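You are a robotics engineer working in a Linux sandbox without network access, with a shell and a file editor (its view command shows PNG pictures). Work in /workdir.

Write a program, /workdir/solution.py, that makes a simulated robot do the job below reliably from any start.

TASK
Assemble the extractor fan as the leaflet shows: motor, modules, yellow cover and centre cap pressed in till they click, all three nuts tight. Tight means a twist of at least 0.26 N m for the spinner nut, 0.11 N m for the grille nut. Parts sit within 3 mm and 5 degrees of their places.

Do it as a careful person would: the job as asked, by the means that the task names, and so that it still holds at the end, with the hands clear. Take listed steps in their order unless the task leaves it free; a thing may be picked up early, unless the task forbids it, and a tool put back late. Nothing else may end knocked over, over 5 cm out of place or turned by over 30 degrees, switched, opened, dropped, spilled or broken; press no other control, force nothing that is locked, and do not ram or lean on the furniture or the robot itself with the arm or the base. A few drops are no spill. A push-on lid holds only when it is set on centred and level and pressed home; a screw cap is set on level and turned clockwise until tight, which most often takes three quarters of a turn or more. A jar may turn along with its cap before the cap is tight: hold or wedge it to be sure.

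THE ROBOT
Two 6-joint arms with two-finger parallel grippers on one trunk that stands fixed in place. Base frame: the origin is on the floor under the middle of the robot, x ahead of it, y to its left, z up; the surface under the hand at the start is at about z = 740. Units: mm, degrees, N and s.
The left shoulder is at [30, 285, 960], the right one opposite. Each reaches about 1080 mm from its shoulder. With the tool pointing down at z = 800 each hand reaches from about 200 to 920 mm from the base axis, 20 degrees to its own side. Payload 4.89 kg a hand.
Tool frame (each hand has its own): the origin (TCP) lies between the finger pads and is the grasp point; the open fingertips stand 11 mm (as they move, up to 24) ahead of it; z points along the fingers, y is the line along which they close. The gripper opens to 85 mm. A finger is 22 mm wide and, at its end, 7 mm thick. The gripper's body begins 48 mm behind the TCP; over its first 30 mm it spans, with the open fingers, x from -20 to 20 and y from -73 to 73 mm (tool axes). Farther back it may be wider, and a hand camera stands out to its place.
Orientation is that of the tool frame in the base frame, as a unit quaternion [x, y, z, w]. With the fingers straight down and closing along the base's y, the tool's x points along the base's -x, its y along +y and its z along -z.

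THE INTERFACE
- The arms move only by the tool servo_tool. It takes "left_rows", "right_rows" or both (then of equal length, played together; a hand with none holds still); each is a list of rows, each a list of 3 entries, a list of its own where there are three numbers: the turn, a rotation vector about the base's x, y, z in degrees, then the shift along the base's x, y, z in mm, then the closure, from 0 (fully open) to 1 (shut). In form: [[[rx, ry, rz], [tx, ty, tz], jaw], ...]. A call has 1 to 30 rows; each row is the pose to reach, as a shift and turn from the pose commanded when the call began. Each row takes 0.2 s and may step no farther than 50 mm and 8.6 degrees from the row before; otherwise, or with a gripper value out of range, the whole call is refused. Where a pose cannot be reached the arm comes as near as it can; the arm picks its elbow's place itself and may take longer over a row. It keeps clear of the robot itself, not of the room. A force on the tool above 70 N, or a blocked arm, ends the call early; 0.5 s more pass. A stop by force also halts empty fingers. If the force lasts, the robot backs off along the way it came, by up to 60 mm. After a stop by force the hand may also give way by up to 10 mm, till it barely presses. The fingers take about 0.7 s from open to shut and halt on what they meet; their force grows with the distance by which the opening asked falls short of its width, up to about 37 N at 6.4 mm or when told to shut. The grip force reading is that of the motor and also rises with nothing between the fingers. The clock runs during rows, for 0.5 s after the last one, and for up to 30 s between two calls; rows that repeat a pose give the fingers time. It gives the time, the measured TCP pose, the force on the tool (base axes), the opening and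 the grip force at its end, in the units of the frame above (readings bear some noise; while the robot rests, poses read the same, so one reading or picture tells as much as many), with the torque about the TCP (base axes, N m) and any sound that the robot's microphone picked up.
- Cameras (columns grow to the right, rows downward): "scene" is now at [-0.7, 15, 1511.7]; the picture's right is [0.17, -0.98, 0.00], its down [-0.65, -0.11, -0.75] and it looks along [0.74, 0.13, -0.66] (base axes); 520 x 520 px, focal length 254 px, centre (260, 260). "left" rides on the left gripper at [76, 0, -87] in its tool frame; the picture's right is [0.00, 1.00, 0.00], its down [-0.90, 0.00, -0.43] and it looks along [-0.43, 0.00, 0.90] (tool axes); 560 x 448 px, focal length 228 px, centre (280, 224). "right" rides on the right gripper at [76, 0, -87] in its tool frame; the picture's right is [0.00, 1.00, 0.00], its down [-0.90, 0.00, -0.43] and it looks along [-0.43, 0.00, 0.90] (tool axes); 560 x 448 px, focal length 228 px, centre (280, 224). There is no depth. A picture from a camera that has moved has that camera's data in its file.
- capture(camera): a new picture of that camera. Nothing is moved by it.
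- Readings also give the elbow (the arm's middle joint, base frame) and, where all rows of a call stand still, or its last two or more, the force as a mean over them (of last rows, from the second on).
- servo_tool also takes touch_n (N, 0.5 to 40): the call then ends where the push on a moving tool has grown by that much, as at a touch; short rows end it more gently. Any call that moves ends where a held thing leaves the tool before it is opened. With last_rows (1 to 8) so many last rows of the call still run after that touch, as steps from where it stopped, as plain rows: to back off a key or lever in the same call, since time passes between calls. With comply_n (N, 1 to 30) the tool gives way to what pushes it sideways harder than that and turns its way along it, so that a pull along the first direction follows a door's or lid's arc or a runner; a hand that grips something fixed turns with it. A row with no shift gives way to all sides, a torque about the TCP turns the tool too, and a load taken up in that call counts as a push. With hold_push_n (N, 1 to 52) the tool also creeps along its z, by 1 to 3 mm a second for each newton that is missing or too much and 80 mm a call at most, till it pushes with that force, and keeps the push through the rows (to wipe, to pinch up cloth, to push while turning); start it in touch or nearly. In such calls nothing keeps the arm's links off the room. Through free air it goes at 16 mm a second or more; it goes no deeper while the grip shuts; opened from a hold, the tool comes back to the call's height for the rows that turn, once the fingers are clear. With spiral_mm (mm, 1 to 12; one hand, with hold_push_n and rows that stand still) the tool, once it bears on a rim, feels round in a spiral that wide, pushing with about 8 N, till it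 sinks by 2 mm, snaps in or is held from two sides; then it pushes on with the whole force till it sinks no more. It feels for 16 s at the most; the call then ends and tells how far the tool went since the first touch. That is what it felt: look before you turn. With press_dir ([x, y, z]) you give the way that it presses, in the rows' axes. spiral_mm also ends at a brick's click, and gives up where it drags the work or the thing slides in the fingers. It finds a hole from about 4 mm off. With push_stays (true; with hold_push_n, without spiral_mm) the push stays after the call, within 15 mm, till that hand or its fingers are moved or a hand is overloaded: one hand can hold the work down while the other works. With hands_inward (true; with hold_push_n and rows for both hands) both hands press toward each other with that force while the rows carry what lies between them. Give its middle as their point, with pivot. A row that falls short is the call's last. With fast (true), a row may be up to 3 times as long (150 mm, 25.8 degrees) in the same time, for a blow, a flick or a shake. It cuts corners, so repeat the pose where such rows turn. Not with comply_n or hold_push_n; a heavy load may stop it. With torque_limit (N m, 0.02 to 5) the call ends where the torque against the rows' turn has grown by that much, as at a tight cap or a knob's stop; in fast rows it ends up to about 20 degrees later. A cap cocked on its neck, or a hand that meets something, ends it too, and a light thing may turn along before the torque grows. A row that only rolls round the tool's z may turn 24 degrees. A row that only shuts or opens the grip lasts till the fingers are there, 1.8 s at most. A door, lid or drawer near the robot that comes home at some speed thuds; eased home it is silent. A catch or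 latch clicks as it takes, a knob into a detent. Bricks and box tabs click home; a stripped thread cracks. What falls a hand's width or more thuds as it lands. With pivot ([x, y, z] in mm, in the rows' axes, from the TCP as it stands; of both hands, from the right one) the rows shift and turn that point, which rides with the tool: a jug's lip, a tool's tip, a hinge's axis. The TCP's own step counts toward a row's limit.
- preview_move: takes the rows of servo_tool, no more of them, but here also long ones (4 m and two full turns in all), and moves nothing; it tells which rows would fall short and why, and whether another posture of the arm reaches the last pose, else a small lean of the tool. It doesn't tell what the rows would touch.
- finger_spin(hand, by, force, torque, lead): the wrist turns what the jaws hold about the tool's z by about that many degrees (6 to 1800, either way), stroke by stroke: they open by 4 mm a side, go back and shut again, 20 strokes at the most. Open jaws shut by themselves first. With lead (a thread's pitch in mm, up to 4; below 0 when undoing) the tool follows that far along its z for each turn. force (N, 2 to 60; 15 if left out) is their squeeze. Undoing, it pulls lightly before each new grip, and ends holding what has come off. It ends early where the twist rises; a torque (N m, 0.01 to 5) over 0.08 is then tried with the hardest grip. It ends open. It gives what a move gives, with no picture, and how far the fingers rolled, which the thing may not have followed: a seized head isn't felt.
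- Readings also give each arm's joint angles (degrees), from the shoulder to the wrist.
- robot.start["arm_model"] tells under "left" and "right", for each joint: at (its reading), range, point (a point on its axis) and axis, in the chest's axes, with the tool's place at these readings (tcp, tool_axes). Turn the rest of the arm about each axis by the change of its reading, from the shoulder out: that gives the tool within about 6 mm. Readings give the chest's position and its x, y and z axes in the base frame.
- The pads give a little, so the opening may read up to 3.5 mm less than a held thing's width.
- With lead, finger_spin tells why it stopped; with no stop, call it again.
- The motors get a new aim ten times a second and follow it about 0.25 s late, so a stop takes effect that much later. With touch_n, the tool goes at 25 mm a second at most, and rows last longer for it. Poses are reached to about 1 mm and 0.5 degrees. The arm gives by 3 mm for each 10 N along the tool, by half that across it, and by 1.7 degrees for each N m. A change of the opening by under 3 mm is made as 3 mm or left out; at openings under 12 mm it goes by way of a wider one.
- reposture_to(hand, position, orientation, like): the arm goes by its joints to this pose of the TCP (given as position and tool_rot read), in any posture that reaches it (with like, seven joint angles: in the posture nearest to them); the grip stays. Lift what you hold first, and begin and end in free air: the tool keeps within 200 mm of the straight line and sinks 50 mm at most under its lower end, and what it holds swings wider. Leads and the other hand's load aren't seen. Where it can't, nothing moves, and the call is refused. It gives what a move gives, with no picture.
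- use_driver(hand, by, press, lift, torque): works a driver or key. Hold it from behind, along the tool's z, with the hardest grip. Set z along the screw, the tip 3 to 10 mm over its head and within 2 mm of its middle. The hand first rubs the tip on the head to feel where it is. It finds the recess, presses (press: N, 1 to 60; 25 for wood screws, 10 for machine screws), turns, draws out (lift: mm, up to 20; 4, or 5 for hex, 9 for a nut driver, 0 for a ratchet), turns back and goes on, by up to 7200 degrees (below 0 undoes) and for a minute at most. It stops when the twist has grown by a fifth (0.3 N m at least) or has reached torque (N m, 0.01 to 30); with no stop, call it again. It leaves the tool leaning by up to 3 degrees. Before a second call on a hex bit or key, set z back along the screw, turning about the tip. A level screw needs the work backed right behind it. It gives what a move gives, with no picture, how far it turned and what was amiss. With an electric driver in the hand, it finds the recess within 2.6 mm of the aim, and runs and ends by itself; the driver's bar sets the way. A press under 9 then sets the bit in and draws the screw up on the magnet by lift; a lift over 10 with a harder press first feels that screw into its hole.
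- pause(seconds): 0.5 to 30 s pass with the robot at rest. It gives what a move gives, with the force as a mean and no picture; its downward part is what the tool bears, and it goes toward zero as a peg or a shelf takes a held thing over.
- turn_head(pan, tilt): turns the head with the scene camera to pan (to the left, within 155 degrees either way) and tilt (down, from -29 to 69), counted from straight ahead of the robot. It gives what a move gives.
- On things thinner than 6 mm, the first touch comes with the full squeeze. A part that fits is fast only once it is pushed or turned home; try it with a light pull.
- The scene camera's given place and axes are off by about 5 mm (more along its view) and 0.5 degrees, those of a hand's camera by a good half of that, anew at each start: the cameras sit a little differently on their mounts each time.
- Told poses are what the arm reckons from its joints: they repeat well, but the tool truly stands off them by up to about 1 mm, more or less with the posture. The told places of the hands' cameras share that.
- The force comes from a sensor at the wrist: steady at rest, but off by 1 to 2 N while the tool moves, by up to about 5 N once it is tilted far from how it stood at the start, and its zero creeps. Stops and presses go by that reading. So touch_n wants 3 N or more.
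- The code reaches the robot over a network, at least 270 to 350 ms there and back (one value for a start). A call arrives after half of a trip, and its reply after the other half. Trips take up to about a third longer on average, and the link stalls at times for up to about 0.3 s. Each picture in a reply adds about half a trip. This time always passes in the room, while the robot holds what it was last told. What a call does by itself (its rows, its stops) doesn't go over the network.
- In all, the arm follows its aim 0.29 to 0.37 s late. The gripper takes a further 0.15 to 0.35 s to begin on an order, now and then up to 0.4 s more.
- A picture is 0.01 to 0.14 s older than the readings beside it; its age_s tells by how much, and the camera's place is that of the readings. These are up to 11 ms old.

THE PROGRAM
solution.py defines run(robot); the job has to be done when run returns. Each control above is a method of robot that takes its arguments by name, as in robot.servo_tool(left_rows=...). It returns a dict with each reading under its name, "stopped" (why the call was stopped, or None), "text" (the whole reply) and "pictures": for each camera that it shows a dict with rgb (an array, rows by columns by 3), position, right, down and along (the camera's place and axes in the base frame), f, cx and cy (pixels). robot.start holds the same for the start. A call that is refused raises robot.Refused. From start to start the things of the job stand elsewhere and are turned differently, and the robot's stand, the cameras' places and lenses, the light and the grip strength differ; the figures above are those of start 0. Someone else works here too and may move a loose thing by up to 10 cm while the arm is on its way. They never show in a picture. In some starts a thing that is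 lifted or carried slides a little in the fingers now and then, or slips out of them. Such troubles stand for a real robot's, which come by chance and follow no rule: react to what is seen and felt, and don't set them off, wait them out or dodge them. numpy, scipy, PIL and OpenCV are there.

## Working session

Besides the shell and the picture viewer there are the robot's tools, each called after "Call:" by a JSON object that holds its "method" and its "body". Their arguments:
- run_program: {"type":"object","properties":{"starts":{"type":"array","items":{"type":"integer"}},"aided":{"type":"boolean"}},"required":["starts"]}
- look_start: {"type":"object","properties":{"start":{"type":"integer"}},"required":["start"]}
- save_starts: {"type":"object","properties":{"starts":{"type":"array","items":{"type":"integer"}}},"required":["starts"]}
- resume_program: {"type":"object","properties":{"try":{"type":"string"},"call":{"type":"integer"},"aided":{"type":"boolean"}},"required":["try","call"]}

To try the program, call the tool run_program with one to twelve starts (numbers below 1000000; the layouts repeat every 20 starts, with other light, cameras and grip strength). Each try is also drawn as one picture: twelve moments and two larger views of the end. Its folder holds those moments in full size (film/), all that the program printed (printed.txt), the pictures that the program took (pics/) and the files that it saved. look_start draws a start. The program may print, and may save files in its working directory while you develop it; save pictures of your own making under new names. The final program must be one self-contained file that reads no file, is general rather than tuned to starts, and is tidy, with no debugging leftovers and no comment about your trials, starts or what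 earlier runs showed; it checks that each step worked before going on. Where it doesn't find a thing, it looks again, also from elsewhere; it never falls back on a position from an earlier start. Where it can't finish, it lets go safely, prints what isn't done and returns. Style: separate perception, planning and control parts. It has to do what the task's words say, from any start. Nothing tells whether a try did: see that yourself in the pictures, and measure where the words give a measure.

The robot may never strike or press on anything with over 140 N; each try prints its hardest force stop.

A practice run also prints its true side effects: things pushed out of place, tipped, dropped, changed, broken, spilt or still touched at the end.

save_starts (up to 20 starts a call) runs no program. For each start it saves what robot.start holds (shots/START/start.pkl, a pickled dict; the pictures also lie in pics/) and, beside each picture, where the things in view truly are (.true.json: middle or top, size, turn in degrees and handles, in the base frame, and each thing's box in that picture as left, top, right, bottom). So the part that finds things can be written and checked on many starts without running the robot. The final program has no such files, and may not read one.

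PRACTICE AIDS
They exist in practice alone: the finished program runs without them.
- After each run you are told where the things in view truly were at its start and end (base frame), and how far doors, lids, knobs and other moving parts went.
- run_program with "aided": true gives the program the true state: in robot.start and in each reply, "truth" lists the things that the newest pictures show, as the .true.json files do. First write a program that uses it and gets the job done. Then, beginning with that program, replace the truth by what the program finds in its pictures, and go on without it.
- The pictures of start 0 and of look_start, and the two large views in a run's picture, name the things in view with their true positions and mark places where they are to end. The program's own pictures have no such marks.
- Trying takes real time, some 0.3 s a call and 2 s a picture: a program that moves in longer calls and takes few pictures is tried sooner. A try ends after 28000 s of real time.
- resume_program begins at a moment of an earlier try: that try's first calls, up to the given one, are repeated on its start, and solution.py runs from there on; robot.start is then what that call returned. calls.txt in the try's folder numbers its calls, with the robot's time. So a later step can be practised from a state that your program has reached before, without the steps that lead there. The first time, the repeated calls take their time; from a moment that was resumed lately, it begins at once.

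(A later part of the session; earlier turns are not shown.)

View /workdir/tmp/a.png

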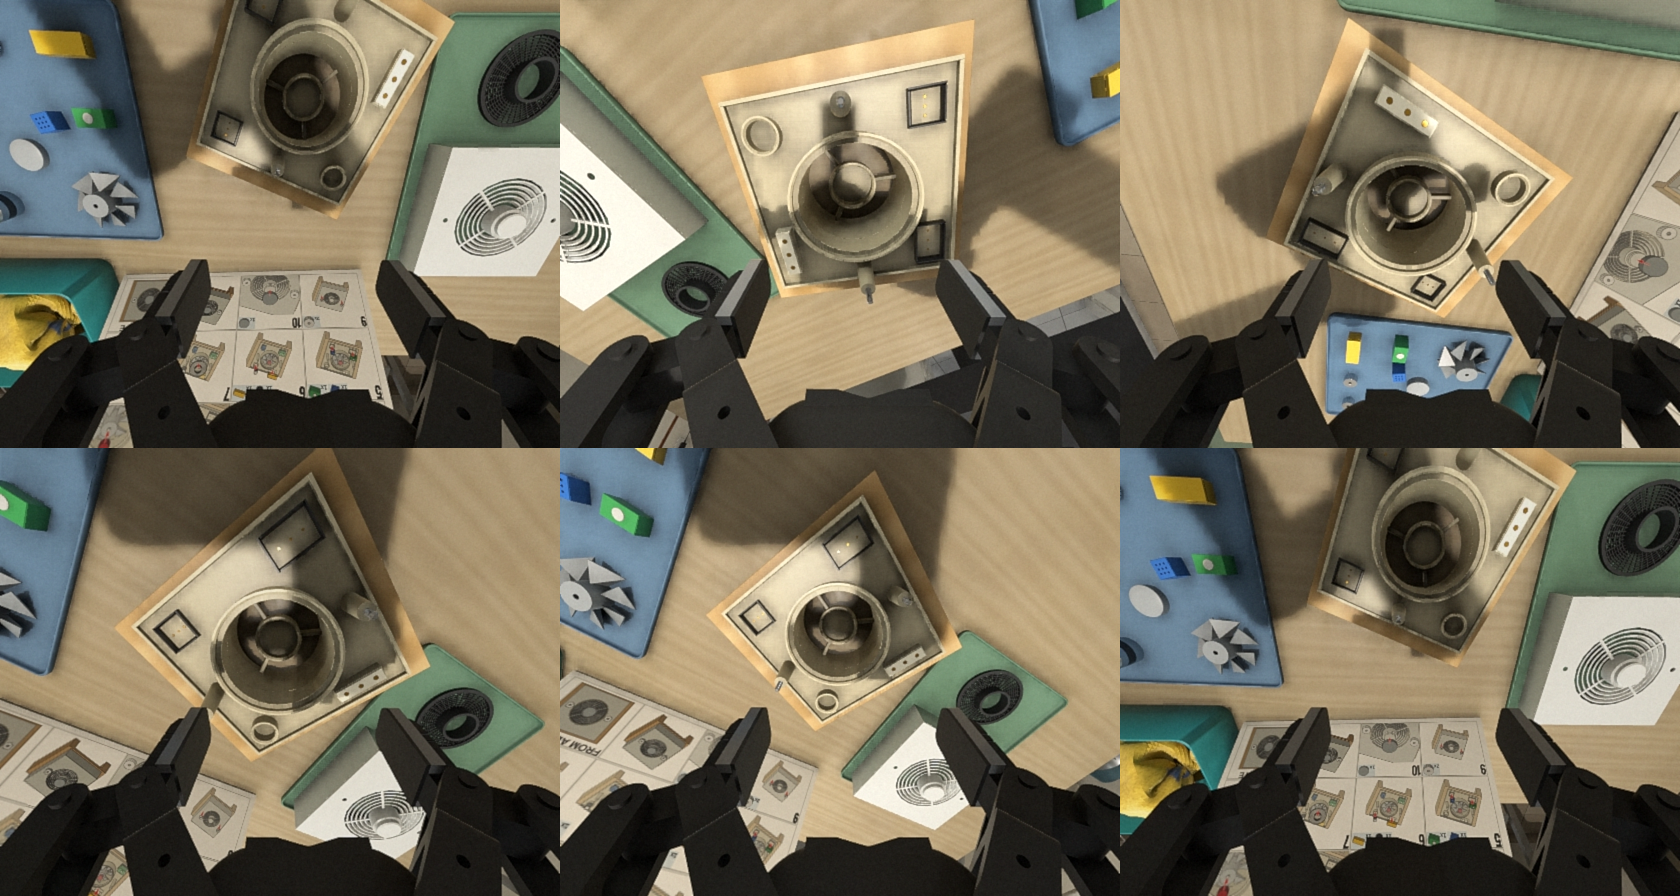

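```bash
cd /workdir && wc -l src/*.py && cat runs/033_start83/printed.txt | head -30 && ls runs/033_start83 runs/033_start83/pics | head -80
```

```text
  138 src/a_kit.py
  573 src/b_see.py
  246 src/c_control.py
  555 src/d_plan.py
 1512 total
Trying the motor again: the housing was not where it had been seen.
Trying the motor again: the housing was not where it had been seen.
Trying the motor again: the housing was not where it had been seen.
Trying the motor again: the housing was not where it had been seen.
Trying the motor again: the housing was not where it had been seen.
Trying the motor again: the housing was not where it had been seen.
Trying the motor again: the housing was not where it had been seen.
Trying the motor again: the housing was not where it had been seen.
Stopped: the motor could not be fitted. Not done: motor, impeller, spinner nut, humidity sensor, timer, capacitor, terminal cover, insect screen, grille, grille nut, grille nut, centre cap.
runs/033_start83:
calls.txt
film
film.png
pics
printed.txt
solution.py

runs/033_start83/pics:
000_left.json
000_left.png
000_right.json
000_right.png
000_scene.json
000_scene.png
004_right.json
004_right.png
007_right.json
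007_right.png
010_right.json
010_right.png
012_right.json
012_right.png
015_right.json
015_right.png
018_right.json
018_right.png
021_right.json
021_right.png
024_right.json
024_right.png
026_right.json
026_right.png
029_right.json
029_right.png
032_right.json
032_right.png
035_right.json
035_right.png
038_right.json
038_right.png
040_right.json
040_right.png
043_right.json
043_right.png
046_right.json
046_right.png
049_right.json
049_right.png
052_right.json
052_right.png
054_right.json
054_right.png
057_right.json
057_right.png
060_right.json
060_right.png
062_right.json
062_right.png
065_right.json
065_right.png
067_right.json
067_right.png
069_right.json
069_right.png
072_right.json
072_right.png
074_right.json
074_right.png
077_right.json
077_right.png
079_right.json
079_right.png
081_right.json
081_right.png
084_right.json
084_right.png
086_right.json
086_right.png
089_right.json
```

```bash
cd /workdir && cat src/a_kit.py src/b_see.py
```

```text
"""Assembles the extractor fan in the order of its leaflet.

The file has four parts: the kit (sizes and steps), perception, control and planning.
Lengths are in mm and angles in degrees. A pose is (x, y, z, yaw), and the z of a part is that
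of its underside. The fingers point straight down, except while they set up a fallen part.
"""
import copy
import itertools
import math
from dataclasses import dataclass, replace

import cv2
import numpy as np
from scipy.spatial.transform import Rotation

# ======================================================================================
# The kit
# ======================================================================================

TABLE = 740.0
TRAY = TABLE + 4.0
STUD_TOP = TABLE + 124.0
PITCH = 0.8


@dataclass(frozen=True)
class Part:
    name: str
    size: tuple           # length, breadth and height
    width: float          # between the fingers
    grip: float           # fingertips above its underside
    ways: int = 0         # ways round in which it fits; 0 if it is round
    flats: bool = False   # whether the fingers have to be square to it

    @property
    def upright(self):
        return self

    def span(self, turn):
        """Its width between the fingers when it is turned by so much against them."""
        return self.size[0] if self.flats and abs(wrap(turn, 180.0)) > 45.0 else self.width

    def turn_between(self, yaw, other):
        """The least turn from the one yaw to one at which the part looks as at the other."""
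        return wrap(other - yaw, 360.0 / self.ways) if self.ways else 0.0


MOTOR = Part("motor", (40, 40, 76), 6.0, 36.0)
IMPELLER = Part("impeller", (86, 86, 32), 32.5, 18.0)
SPINNER = Part("spinner nut", (22, 22, 13), 21.6, 2.2)
SENSOR = Part("humidity sensor", (22, 22, 24), 22.0, 9.0, ways=4, flats=True)
TIMER = Part("timer", (36, 22, 24), 22.0, 9.0, ways=2, flats=True)
CAPACITOR = Part("capacitor", (22, 22, 32), 22.0, 13.0)
COVER = Part("terminal cover", (55, 21, 17), 21.0, 6.0, ways=2, flats=True)
SCREEN = Part("insect screen", (100, 100, 19.5), 44.0, 7.0)
GRILLE = Part("grille", (188, 188, 68), 42.0, 49.8, ways=2)
NUT = Part("grille nut", (23, 23, 13), 23.3, 2.2)
CAP = Part("centre cap", (41.6, 41.6, 12.3), 41.6, 2.0)


@dataclass(frozen=True)
class Fallen(Part):
    """A part that has fallen over, placed so that tipping it towards its x sets it up."""
    part: Part = None
    angles: tuple = ()    # how it is turned from upright: about z, then about y

    @property
    def upright(self):
        return self.part


def fallen(part, angles, ways):
    """The part turned by these angles. It looks alike when it lies round in so many ways."""
    size = tuple(np.abs(Rotation.from_euler("zy", angles, degrees=True).apply(part.size)).round(1))
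    return Fallen(part.name, size, size[1], max(size[2] / 2 - 4.0, 2.2), ways, ways > 0, part, angles)


ON_SIDE, ON_HEAD, ON_LONG_SIDE, ON_BACK = (0, -90), (0, 180), (90, -90), (90, 180)
UPTURNED = {COVER: fallen(COVER, ON_BACK, 2),
            **{part: fallen(part, ON_HEAD, 0) for part in (SPINNER, CAPACITOR, NUT, CAP)}}
FALLEN = (*UPTURNED.values(),
          fallen(MOTOR, ON_SIDE, 1), fallen(SENSOR, ON_HEAD, 4), fallen(TIMER, ON_BACK, 2),
          *(fallen(part, ON_SIDE, 2) for part in (SPINNER, TIMER, CAPACITOR, NUT)),
          *(fallen(part, ON_LONG_SIDE, 2) for part in (TIMER, COVER)))


def lies_of(part):
    """The ways in which the part may come to lie when it falls."""
    return [part] + [lie for lie in FALLEN if lie.upright is part]


@dataclass(frozen=True)
class Step:
    part: Part
    place: tuple          # x and y in the housing's frame
    seat: float           # underside above the table when it is home
    entry: float          # underside above the table where it can first meet the housing
    proud: float = 0.0    # how far above its seat it rests before it is pressed or screwed
    press: float = 0.0    # N
    clicks: bool = False
    twist: float = 0.0    # N m that count as tight


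STEPS = (
    Step(MOTOR, (0.0, 0.0), 26.0, 80.0, proud=1.5, press=42.0, clicks=True),
    Step(IMPELLER, (0.0, 0.0), 60.0, 102.0),
    Step(SPINNER, (0.0, 0.0), 92.0, 102.0, proud=5.0, twist=0.26),
    Step(SENSOR, (62.0, -64.0), 66.0, 73.0, proud=1.0, press=28.0, clicks=True),
    Step(TIMER, (-58.0, -66.0), 66.0, 73.0, proud=1.0, press=28.0, clicks=True),
    Step(CAPACITOR, (62.0, 64.0), 66.0, 76.0, press=25.0),
    Step(COVER, (-45.0, 70.0), 66.0, 79.0, proud=1.2, press=36.0, clicks=True),
    Step(SCREEN, (0.0, 0.0), 86.0, 105.0),
    Step(GRILLE, (0.0, 0.0), 62.0, 124.0),
    Step(NUT, (73.0, 0.0), 111.0, 124.0, proud=5.0, twist=0.11),
    Step(NUT, (-73.0, 0.0), 111.0, 124.0, proud=5.0, twist=0.11),
    Step(CAP, (0.0, 0.0), 124.0, 130.0, proud=1.7, press=28.0, clicks=True),
)


def wrap(angle, period=360.0):
    return (angle + period / 2) % period - period / 2


def turned(vector, yaw):
    """The x and y of a vector, turned about the vertical."""
    c, s = math.cos(math.radians(yaw)), math.sin(math.radians(yaw))
    return np.array([c * vector[0] - s * vector[1], s * vector[0] + c * vector[1]])


def apart(a, b):
    return math.hypot(a[0] - b[0], a[1] - b[1])


def tip_lead(opening):
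    """How far the fingertips stand ahead of the TCP: they swing on an arc as they close."""
    return math.sqrt(57.3 ** 2 - (opening / 2 - 5.2) ** 2) - 32.5


# ======================================================================================
# Perception
# ======================================================================================


@dataclass(frozen=True)
class Shape:
    """An upright box or cylinder of a model. Without height it is a mere outline."""
    half: tuple           # the radius, or half the length and half the breadth
    z: tuple              # bottom and top, or the height of an outline
    at: tuple = (0.0, 0.0)
    traced: bool = True   # whether its edges are looked for; it hides others in any case

    def outline(self, spacing):
        """Points all round it in the plane, with the way that the edge runs at each."""
        if len(self.half) == 1:
            count = int(np.clip(2 * math.pi * self.half[0] / spacing, 4, 90))
            angles = np.arange(count) * 2 * math.pi / count
            out = np.c_[np.cos(angles), np.sin(angles)]
            return self.at + out * self.half[0], out[:, ::-1] * (-1, 1)
        points, runs = [], []
        for axis in (0, 1):
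            count = int(np.clip(2 * self.half[axis] / spacing - 1, 2, 30))
            along = (np.arange(count) + 1.0) / (count + 1) * 2 - 1
            for side in (-1.0, 1.0):
                points.append(np.roll(np.c_[along, np.full(count, side)], axis, 1) * self.half)
                runs.append(np.tile(np.eye(2)[axis], (count, 1)))
        return self.at + np.vstack(points), np.vstack(runs)

    def edges(self, eye, spacing):
        """Points on its rims and on its upright edges as seen from the eye."""
        flat, runs = self.outline(spacing)
        points = [np.c_[flat, np.full(len(flat), z)] for z in self.z]
        runs = [np.c_[runs, np.zeros(len(flat))]] * len(self.z)
        away = eye[:2] - self.at
        if len(self.z) == 1 or np.hypot(*away) <= self.half[0]:
            posts = []
        elif len(self.half) == 1:
            spread = math.degrees(math.acos(self.half[0] / np.hypot(*away)))
            posts = [turned(away, side * spread) * self.half[0] / np.hypot(*away) for side in (-1, 1)]
        else:
            posts = [np.multiply(self.half, (x, y)) for x in (-1, 1) for y in (-1, 1)]
        for post in posts:
            slant = np.hypot(*(away - post)) / np.linalg.norm([*(away - post), eye[2] - self.z[1]])
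            count = int(min((self.z[1] - self.z[0]) * slant / spacing, 12))
            heights = np.linspace(*self.z, count + 2)[1:-1]
            points.append(np.c_[np.tile(self.at + post, (count, 1)), heights])
            runs.append(np.tile([0.0, 0.0, 1.0], (count, 1)))
        return np.vstack(points), np.vstack(runs)

    def hides(self, points, eye):
        if len(self.z) == 1:
            return np.zeros(len(points), bool)
        start = points - (*self.at, sum(self.z) / 2)
        ray = eye - points + 1e-9
        half = np.array([self.half[0], self.half[-1], (self.z[1] - self.z[0]) / 2]) - 0.2
        near, far = np.sort([(-half - start) / ray, (half - start) / ray], axis=0)
        near, far = near.max(1), far.min(1)
        if len(self.half) == 1:
            length = (ray[:, :2] ** 2).sum(1)
            middle = -(start[:, :2] * ray[:, :2]).sum(1) / length
            room = middle ** 2 - ((start[:, :2] ** 2).sum(1) - half[0] ** 2) / length
            chord = np.sqrt(np.maximum(room, 0.0))
            near, far = np.maximum(near, middle - chord), np.minimum(far, middle + chord)
        return (near < far) & (far > 0.0)

    def corners(self):
        flat = self.outline(0.4 * self.half[0])[0] if len(self.half) == 1 else \
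            self.at + np.multiply(self.half, [(-1, -1), (-1, 1), (1, 1), (1, -1)])
        return np.vstack([np.c_[flat, np.full(len(flat), z)] for z in self.z])


def disc(radius, *z, **more):
    return Shape((radius,), z, **more)


def block(length, breadth, *z, **more):
    return Shape((length / 2, breadth / 2), z, **more)


def placed(points, pose):
    """Points of a model, in the base frame when the model stands at the pose."""
    return np.c_[turned(points.T, pose[3]).T, points[:, 2]] + pose[:3]


class Model:
    """The shapes by which a thing is known. The first of them is its main body."""

    def __init__(self, *shapes, turn=np.eye(3), shift=(0.0, 0.0, 0.0)):
        self.shapes, self.turn, self.shift = shapes, turn, shift
        self.radius = np.hypot(*np.vstack(self.hulls())[:, :2].T).max()
        self.front, _, self.top = self.hulls()[0].max(0)

    def fallen(self, lie):
        """The model of the part as it lies, with its main body over the origin."""
        turn = Rotation.from_euler("zy", lie.angles, degrees=True).as_matrix()
        middle = np.array([np.mean(self.shapes[0].z), 0.0, lie.upright.size[2] / 2])
        shapes = self.shapes if lie.ways in (0, 1) else self.shapes[:1]
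        return Model(*shapes, turn=turn, shift=(0.0, 0.0, lie.size[2] / 2) - turn[:, 2] * middle)

    def laid(self, points):
        return points @ self.turn.T + self.shift

    def edges(self, eye, spacing):
        eye = (eye - self.shift) @ self.turn
        points, runs = map(np.vstack, zip(*(shape.edges(eye, spacing)
                                            for shape in self.shapes if shape.traced)))
        seen = ~np.any([shape.hides(points, eye) for shape in self.shapes], axis=0)
        return self.laid(points[seen]), runs[seen] @ self.turn.T

    def hulls(self):
        return [self.laid(shape.corners()) for shape in self.shapes]

    def plan(self, spacing):
        """The level edges that show from above, grouped by their height."""
        points, runs = self.edges(np.array([0.0, 0.0, 300.0]), spacing)
        level = np.abs(runs[:, 2]) < 0.5
        points, runs = points[level], runs[level]
        storeys = np.round((points[:, 2].max() - points[:, 2]) / 5.0)
        return [(points[storeys == k], runs[storeys == k]) for k in np.unique(storeys)
                if np.mean(storeys == k) > 0.04]


MODELS = {
    MOTOR: Model(disc(20.1, 0.6, 32.1), disc(20.3, 12.9), disc(20.3, 23.5), disc(2.8, 34.0, 71.6)),
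    IMPELLER: Model(disc(17.0, 32.4), disc(3.1, 32.4), disc(16.5, 0.0, 31.0, traced=False)),
    SPINNER: Model(disc(11.0, 0.5, 10.6)),
    SENSOR: Model(block(21.8, 21.8, 0.5, 24.0)),
    TIMER: Model(block(35.6, 21.7, 0.0, 23.6), disc(5.8, 25.4)),
    CAPACITOR: Model(disc(10.9, 1.0, 31.3), disc(8.6, 32.4)),
    COVER: Model(block(54.8, 20.9, 0.3, 17.1)),
    SCREEN: Model(disc(50.4, 0.5, 6.6), disc(22.85, 19.6), disc(19.35, 19.6)),
    GRILLE: Model(block(187.7, 187.7, 0.0, 49.0), disc(57.3, 49.0), disc(17.2, 68.0),
                  disc(3.0, 49.0, at=(73.0, 0.0)), disc(3.0, 49.0, at=(-73.0, 0.0))),
    NUT: Model(disc(12.0, 3.7, 13.4), disc(2.9, 13.4)),
    CAP: Model(disc(20.8, 0.3, 10.3)),
}
MODELS.update({lie: MODELS[lie.upright].fallen(lie) for lie in FALLEN})
MODELS[UPTURNED[NUT]] = Model(disc(12.0, 1.8, 11.3), disc(8.2, 11.3, 13.7), disc(2.9, 13.7))

# Small features which tell that a part lies this way up, and the score above which they are there.
MARKS = {
    SENSOR: (Model(*(disc(1.2, 24.0, at=(x, y)) for x in (-5, 0, 5) for y in (-5, 0, 5))), 0.25),
    TIMER: (Model(disc(5.8, 25.4)), 0.35),
    CAPACITOR: (Model(disc(8.6, 32.4)), 0.5),
    UPTURNED[SPINNER]: (Model(disc(2.75, 12.8)), 0.25),
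    UPTURNED[COVER]: (Model(block(16.7, 51.0, 17.0)), 0.25),
    UPTURNED[NUT]: (Model(disc(8.2, 13.7)), 0.15),
    UPTURNED[CAP]: (Model(disc(16.6, 12.0)), 0.22),
}

HOUSING = (
    block(180.4, 180.4, 71.2), block(174.4, 174.4, 71.2), block(220.0, 200.0, 62.0),
    disc(54.6, 91.3), disc(51.0, 91.3), disc(46.8, 86.2),
    block(27.3, 27.3, 64.0, 73.3, at=(62.0, -64.0)),
    block(41.3, 27.3, 64.0, 73.3, at=(-58.0, -66.0)),
    block(46.3, 12.5, 64.0, 78.4, at=(-45.0, 70.0)),
    disc(14.2, 64.0, 77.0, at=(62.0, 64.0)), disc(11.3, 77.0, at=(62.0, 64.0)),
    disc(6.7, 64.0, 108.6, at=(73.0, 0.0)), disc(6.7, 64.0, 108.6, at=(-73.0, 0.0)),
)


def gripper_hulls(opening):
    """What the gripper takes up, in the tool's frame."""
    inner, tip = opening / 2, tip_lead(opening)
    hulls = [[(x, y, -46.0) for x in (-40, 20) for y in (-75, 75)]]
    for side in (-1, 1):
        hulls.append([(x, side * (inner + y), tip - z) for x in (-11, 11)
                      for y, z in ((0, 0), (7, 0), (0, 38), (14, 38))])
        hulls.append([(x, side * y, z) for x in (-40, 13) for y in (inner, 150)
                      for z in (tip - 36, -55)])
    return [np.array(hull, float) for hull in hulls]


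class View:
    """A picture from a hand, with the camera's place and the pixels that nothing covers."""

    def __init__(self, side, picture, hand, rotation, opening, mount):
        self.side, self.hand, self.rotation = side, hand.copy(), rotation
        self.rgb = cv2.GaussianBlur(picture["rgb"].astype(np.float32), (0, 0), 0.6)
        self.focal, self.centre = picture["f"], np.array([picture["cx"], picture["cy"]]) - 0.5
        self.set_mount(mount)
        self.clear = np.pad(np.ones(np.subtract(self.rgb.shape[:2], 8), np.uint8), 4)
        self.clear = self.without(hand[:3] + rotation.apply(hull) for hull in gripper_hulls(opening)).clear

    def set_mount(self, mount):
        offset, turn = mount
        self.eye = self.hand[:3] + self.rotation.apply(offset)
        self.axes = (self.rotation * turn).as_matrix()

    def project(self, points):
        local = (points - self.eye) @ self.axes
        return local[:, :2] / np.maximum(local[:, 2:], 5.0) * self.focal + self.centre

    def grain(self, point):
        """How many mm a pixel covers there."""
        return max((point[:3] - self.eye) @ self.axes[:, 2], 60.0) / self.focal
< truncated lines 336-408 >
...ef errors(self, view, pose):
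        off = view.project(placed(self.points, pose)) - self.targets
        return (off * self.normals).sum(1) * self.strengths


def match(view, model, pose, radius=1.5):
    eye = np.array([*turned(view.eye[:2] - pose[:2], -pose[3]), view.eye[2] - pose[2]])
    points, runs = model.edges(eye, 2.5 * view.grain(pose))
    pixels = view.project(placed(points, pose))
    runs = view.project(placed(points + 0.1 * runs, pose)) - pixels
    normals = runs[:, ::-1] * (-1, 1) / (np.linalg.norm(runs, axis=1, keepdims=True) + 1e-9)
    shown = view.shows(pixels)
    if shown.sum() < 6:
        return None
    points, pixels, normals = points[shown], pixels[shown], normals[shown]
    offsets, strengths = view.nearest_edges(pixels, normals, radius)
    merits = strengths * np.exp(-0.5 * (offsets / 0.7) ** 2)
    return Match(points, pixels + normals * offsets[:, None], normals, strengths, merits, shown.mean())


def shifted(pose, change, yaw):
    return pose + np.array([*turned(change, yaw), *change[2:]])


def settle(errors, start, pull):
    """The values that make the errors least, outliers aside, with some pull towards zero."""
    at, step, ways = errors(start), np.zeros(len(start)), np.eye(len(start))
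    slopes = np.transpose([(errors(start + 1e-3 * way) - at) / 1e-3 for way in ways])
    for width in (1.0, 0.7, 0.5, 0.35, 0.35, 0.35):
        weighted = slopes.T / (1.0 + ((at + slopes @ step) / width) ** 2)
        step = -np.linalg.solve(weighted @ slopes + pull * ways, weighted @ at + pull * start)
    return start + step


def fit(view, model, pose, slack=(20.0, 20.0, 0.0, 20.0), radii=(3.0, 2.0, 1.5)):
    """Moves the model onto the picture's edges. Returns its pose and how well it matches.

    The slack says how far it is expected to be off: along and across the hand, up, and in yaw.
    """
    change = np.zeros(4)

    def pose_for(change):
        return shifted(pose, change * slack, view.hand[3])

    for radius in radii:
        found = match(view, model, pose_for(change), radius)
        if found is None:
            return pose, None
        change = settle(lambda values: found.errors(view, pose_for(values)), change, 0.09)
    return pose_for(change), match(view, model, pose_for(change))


def scan(view, model, pose, reach, yaws, keep=1, coarse=1):
    """The poses within reach of this one at which the model's plan lies best on the edges."""
    step = view.grain(pose + (0, 0, model.top, 0))
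    inner, rim = (math.ceil(size / step / coarse) for size in (reach, model.radius + 1.0))
    votes = np.zeros((len(yaws), 2 * inner + 1, 2 * inner + 1), np.float32)
    for points, runs in model.plan(2.5 * step * coarse):
        field = view.edge_field(pose, pose[2] + points[:, 2].mean(), (inner + rim) * coarse, step)
        cosine, sine = (cv2.blur(part, (coarse, coarse))[::coarse, ::coarse] for part in field)
        cosine, sine = cosine.astype(np.float32), sine.astype(np.float32)
        for vote, yaw in zip(votes, yaws):
            corners = np.round(turned(points.T, yaw).T / step / coarse).astype(int) + rim
            angles = 2 * (np.arctan2(runs[:, 1], runs[:, 0]) + math.radians(yaw))
            for (x, y), angle in zip(corners, angles):
                window = np.s_[y:y + 2 * inner + 1, x:x + 2 * inner + 1]
                vote += math.cos(angle) * cosine[window] + math.sin(angle) * sine[window]
    best, poses = votes.max(0), []
    for _ in range(keep):
        y, x = np.unravel_index(best.argmax(), best.shape)
        poses.append(np.array([*(pose[:2] + (np.array([x, y]) - inner) * step * coarse), pose[2],
                               yaws[votes[:, y, x].argmax()]]))
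        cv2.circle(best, (int(x), int(y)), math.ceil(10.0 / step / coarse), -1e9, -1)
    return poses


def calibrate(views, model, pose, mount):
    """Finds the camera's mount and the model's pose together, from views all round it.

    Such views don't tell the camera's roll about the hand's axis, so that stays as it is.
    """
    def own_match(view):
        starts = [scan(view, model, pose + (0, 0, up, 0), 10.0, pose[3] + np.arange(-3.0, 3.1))[0]
                  for up in np.arange(-7.5, 7.6, 2.5)]
        found = [fit(view, model, start, (20.0, 20.0, 3.0, 20.0))[1] for start in starts]
        return max(filter(None, found), key=lambda one: one.score, default=None)

    def adopt(change):
        tilt = Rotation.from_rotvec([*change[3:5], 0.0], degrees=True)
        changed = mount[0] + change[:3], tilt * mount[1]
        for view in views:
            view.set_mount(changed)
        return changed, pose + np.insert(change[5:], 2, 0.0)

    def errors(change):
        moved = adopt(change)[1]
        return np.concatenate([one.errors(view, moved) for view, one in zip(views, matches)])

    change, matches = np.zeros(8), [own_match(view) for view in views]
    for radius in (2.0, 1.5, 1.5, 1.5):
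        if not all(matches):
            break
        change = settle(errors, settle(errors, change, 1e-3), 1e-3)
        moved = adopt(change)[1]
        matches = [match(view, model, moved, radius) for view in views]
    return *adopt(change), min(one.score if one else 0.0 for one in matches)


def fan_model(fitted):
    """The housing with the parts that are in it."""
    shapes = [] if GRILLE in [step.part for step in fitted] else list(HOUSING)
    for step in fitted:
        shapes += [replace(shape, at=tuple(np.add(shape.at, step.place)),
                           z=tuple(z + step.seat for z in shape.z),
                           traced=shape.traced and step.part is GRILLE)
                   for shape in MODELS[step.part].shapes]
    return Model(*sorted(shapes, key=lambda shape: not shape.traced))


def bulk(part, pose):
    """The corners of the room that a part takes up."""
    length, breadth, height = part.upright.size
    shape = block(length, breadth, 0.0, height) if part.upright.ways else disc(length / 2, 0.0, height)
    return placed(MODELS[part].laid(shape.corners()), pose)


# Colours, as ranges of log(red / green) and of log(blue / green). Glare pales them all.
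VIVID = {SPINNER: ((0.45, 3.0), (-0.5, 0.5)), SENSOR: ((-3.0, -0.28), (0.3, 3.0)),
         TIMER: ((-3.0, -0.28), (-3.0, -0.22)), COVER: ((-0.1, 0.45), (-3.0, -0.4))}
FLOORS = {TRAY: ((-0.4, -0.02), (-0.3, 0.3)), TABLE: ((0.02, 0.3), (-0.4, -0.11))}
LEAST_SCORE = 0.42


def share(view, mask, colour):
    """The share of the pixels under the mask that have this colour."""
    pixels = np.log(view.rgb[(mask & view.clear) > 0] + 12.0)
    tints = pixels[:, [0, 2]] - pixels[:, [1]]
    low, high = np.transpose(colour)
    return np.all((low < tints) & (tints < high), axis=1).sum() / max(len(tints), 20)


def floor_shares(view, body):
    """How much of a tray and of the table shows all round the body."""
    ring = view.silhouette([body], 9) - view.silhouette([body], 3)
    return {z: share(view, ring, colour) for z, colour in FLOORS.items()}


def colour_merit(view, part, pose):
    """From -1, where the spot has another part's colour, to 1, where it has this part's."""
    mask = view.silhouette([placed(hull, pose) for hull in MODELS[part].hulls()], -1)
    shares = {other: share(view, mask, colour) for other, colour in VIVID.items()}
    own = shares.pop(part.upright, 0.0)
    return float(np.clip(4.0 * (own - max(shares.values())), -1.0, 1.0))


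@dataclass(eq=False)
class Sighting:
    part: Part
    pose: np.ndarray
    score: float


def examine(view, part, pose):
    """The part as it stands near this pose on a tray or on the table, or None."""
    model, floors = MODELS[part], floor_shares(view, bulk(part, pose))
    rough = match(view, model, pose, 3.0)
    if sum(floors.values()) < 0.5 or rough is None or rough.strengths.mean() < 0.35:
        return None
    sight = pose[:3] + (0.0, 0.0, model.top) - view.eye
    nudge = 3.0 * view.grain(pose) * np.array([*sight[:2], 0.0, 0.0]) / (np.hypot(*sight[:2]) + 1e-6)
    fits = [fit(view, model, pose + (*(sight * (z - pose[2]) / sight[2]), 0.0) + k * nudge)
            for z in floors if floors[z] > 0.25 or part is GRILLE for k in (-1, 0, 1)]
    fits = [(pose, found) for pose, found in fits if found and found.shown > 0.55]
    if not fits:
        return None
    pose, found = max(fits, key=lambda one: one[1].score + 0.1 * floors[one[0][2]])
    colour = colour_merit(view, part, pose)
    score = found.score + (0.15 * (colour - 1.0) if part.upright in VIVID else 0.0)
    if colour < -0.4 or score < LEAST_SCORE or found.weakest < 0.2:
        return None
    return Sighting(part, pose, score)


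def sightings_of(view, part, middle, reach, keep):
    """Where within reach of the middle the part seems to stand, the likeliest place first."""
    model, large = MODELS[part], MODELS[part].radius > 40.0
    yaws = np.arange(-180.0, 360.0 / part.ways - 180.0, 3.0 if large else 7.5) if part.ways else [0.0]
    poses = scan(view, model, np.array([*middle[:2], TRAY, 0.0]), reach, yaws, keep, 1 + large)
    sightings = filter(None, (examine(view, part, pose) for pose in poses))
    return sorted(sightings, key=lambda sighting: -sighting.score)


def mark_merit(view, sighting):
    """Above zero where the mark of a part that lies this way shows, below zero where it doesn't."""
    if sighting.part not in MARKS:
        return 0.0
    mark, least = MARKS[sighting.part]
    found = match(view, mark, sighting.pose)
    return float(np.clip(3.0 * (found.score - least), -0.5, 0.15)) if found else 0.0


def outdone(sighting, others):
    """Whether one of the others tells better what stands at that spot."""
    radius = MODELS[sighting.part].radius
    return any(other.score > sighting.score + (0.0 if other.part is sighting.part else 0.14)
               and MODELS[other.part].radius > 0.8 * radius
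               and apart(other.pose, sighting.pose) < max(other.part.size[:2]) / 2 + 5.0
               for other in others)


def beside_fan(view, housing):
    """The view without the housing and all that may be fitted to it."""
    bodies = block(224.0, 204.0, 0.0, 75.0), block(190.0, 190.0, 60.0, 134.0)
    return view.without(placed(body.corners(), housing) for body in bodies)


class Eyes:
    """Finds the housing and the parts in the pictures of the hands' cameras."""

    def __init__(self):
        self.mounts = {}

    def view(self, side, picture, hand, rotation, opening):
        if side not in self.mounts:
            axes = np.transpose([picture["right"], picture["down"], picture["along"]])
            self.mounts[side] = (rotation.inv().apply(picture["position"] - hand[:3]),
                                 rotation.inv() * Rotation.from_matrix(axes))
        return View(side, picture, hand, rotation, opening, self.mounts[side])

    def calibrate(self, views, housing, fitted):
        """Learns how the camera sits. Returns the housing's pose, or None if the views disagree."""
        side = views[0].side
        mount, pose, score = calibrate(views, fan_model(fitted), housing, self.mounts[side])
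        if score < 0.48:
            return None
        self.mounts[side] = mount
        return pose

    def housing(self, view, fitted, guess=None, sure=True):
        """The housing's pose, or None. Unless the camera is known for sure, its height may be off."""
        model = fan_model(fitted)
        slack = (20.0, 20.0, 0.0 if sure else 4.0, 20.0)
        if guess is None:
            middle = np.array([*view.hand[:2], TABLE, 0.0])
            searches = [(middle, 250.0, np.arange(-180.0, 180.0, 3.0), 3)]
        else:
            searches = [(guess, 8.0, guess[3] + np.arange(-6.0, 6.1, 2.0), 1),
                        (guess, 120.0, guess[3] + np.arange(-39.0, 40.0, 3.0), 3)]
        best, least = None, 0.45 if guess is None else 0.38
        for middle, reach, yaws, coarse in searches:
            pose = scan(view, model, middle, reach, yaws, coarse=coarse)[0]
            starts = [scan(view, model, pose + (0.0, 0.0, 0.0, turn), 8.0,
                           pose[3] + turn + np.arange(-3.0, 3.1))[0]
                      for turn in ((0.0, 90.0, 180.0, 270.0) if guess is None else (0.0,))]
            pose, found = max((fit(view, model, start, slack) for start in starts),
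                              key=lambda result: result[1].score if result[1] else 0.0)
            if found and found.score > least and found.shown > 0.3:
                best, least = np.array([*pose[:2], TABLE, pose[3]]), found.score
            if least > 0.52:
                break
        return best

    def survey(self, view, parts, housing):
        """All that may be one of the parts. The table behind the housing is the leaflet's place."""
        view = beside_fan(view, housing)
        middle = view.hand[:2] + turned((-20.0, 0.0), view.hand[3])
        found = [sighting for part in parts for sighting in sightings_of(view, part, middle, 230.0, 5)
                 if sighting.pose[2] == TRAY or sighting.pose[0] < housing[0] + 200.0
                 or abs(sighting.pose[1] - housing[1]) > 330.0]
        return [sighting for sighting in found if not outdone(sighting, found)]

    def part(self, view, lies, near, rivals, housing):
        """A part in one of these lies as a close look shows it, where no rival fits the picture better."""
        view = beside_fan(view, housing)
        merits = {sighting: sighting.score + mark_merit(view, sighting)
                  for lie in lies for sighting in sightings_of(view, lie, near, 120.0, 4)}

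        def doubt(sighting):
            per_mm = 0.004 if isinstance(sighting.part, Fallen) else 0.001
            return per_mm * apart(sighting.pose, near) - merits[sighting]

        for sighting in sorted(merits, key=doubt):
            others = (other for rival in rivals for other in sightings_of(view, rival, sighting.pose, 8.0, 1))
            if merits[sighting] >= LEAST_SCORE and not outdone(sighting, others):
                return sighting
        return None

    def hold(self, view, part, hold, axis=2):
        """The hold as the picture shows it, where the part may be off along one axis, or None."""
        model, hand, way = MODELS[part], view.hand, np.eye(4)[axis]
        slack = 5.0 * way + (0.0, 0.0, 0.0, 3.0 * bool(part.ways))
        fits = [fit(view, model, shifted(hand, hold + off * way, hand[3]), slack, (2.0, 1.5))
                for off in np.arange(-12.0, 12.1, 1.5)]
        pose, found = max(fits, key=lambda result: result[1].score if result[1] else 0.0)
        if found is None or found.score < 0.3:
            return None
        return np.array([*turned(pose - hand, -hand[3]), *(pose - hand)[2:]])

    def bare(self, view, spot, radius):
        """Whether the view shows nothing but the table there."""
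        mask = view.silhouette([placed(disc(radius, 0.0).corners(), np.array([*spot, TABLE, 0.0]))])
        return (mask & view.clear).sum() > 0.7 * mask.sum() and share(view, mask, FLOORS[TABLE]) > 0.9
```

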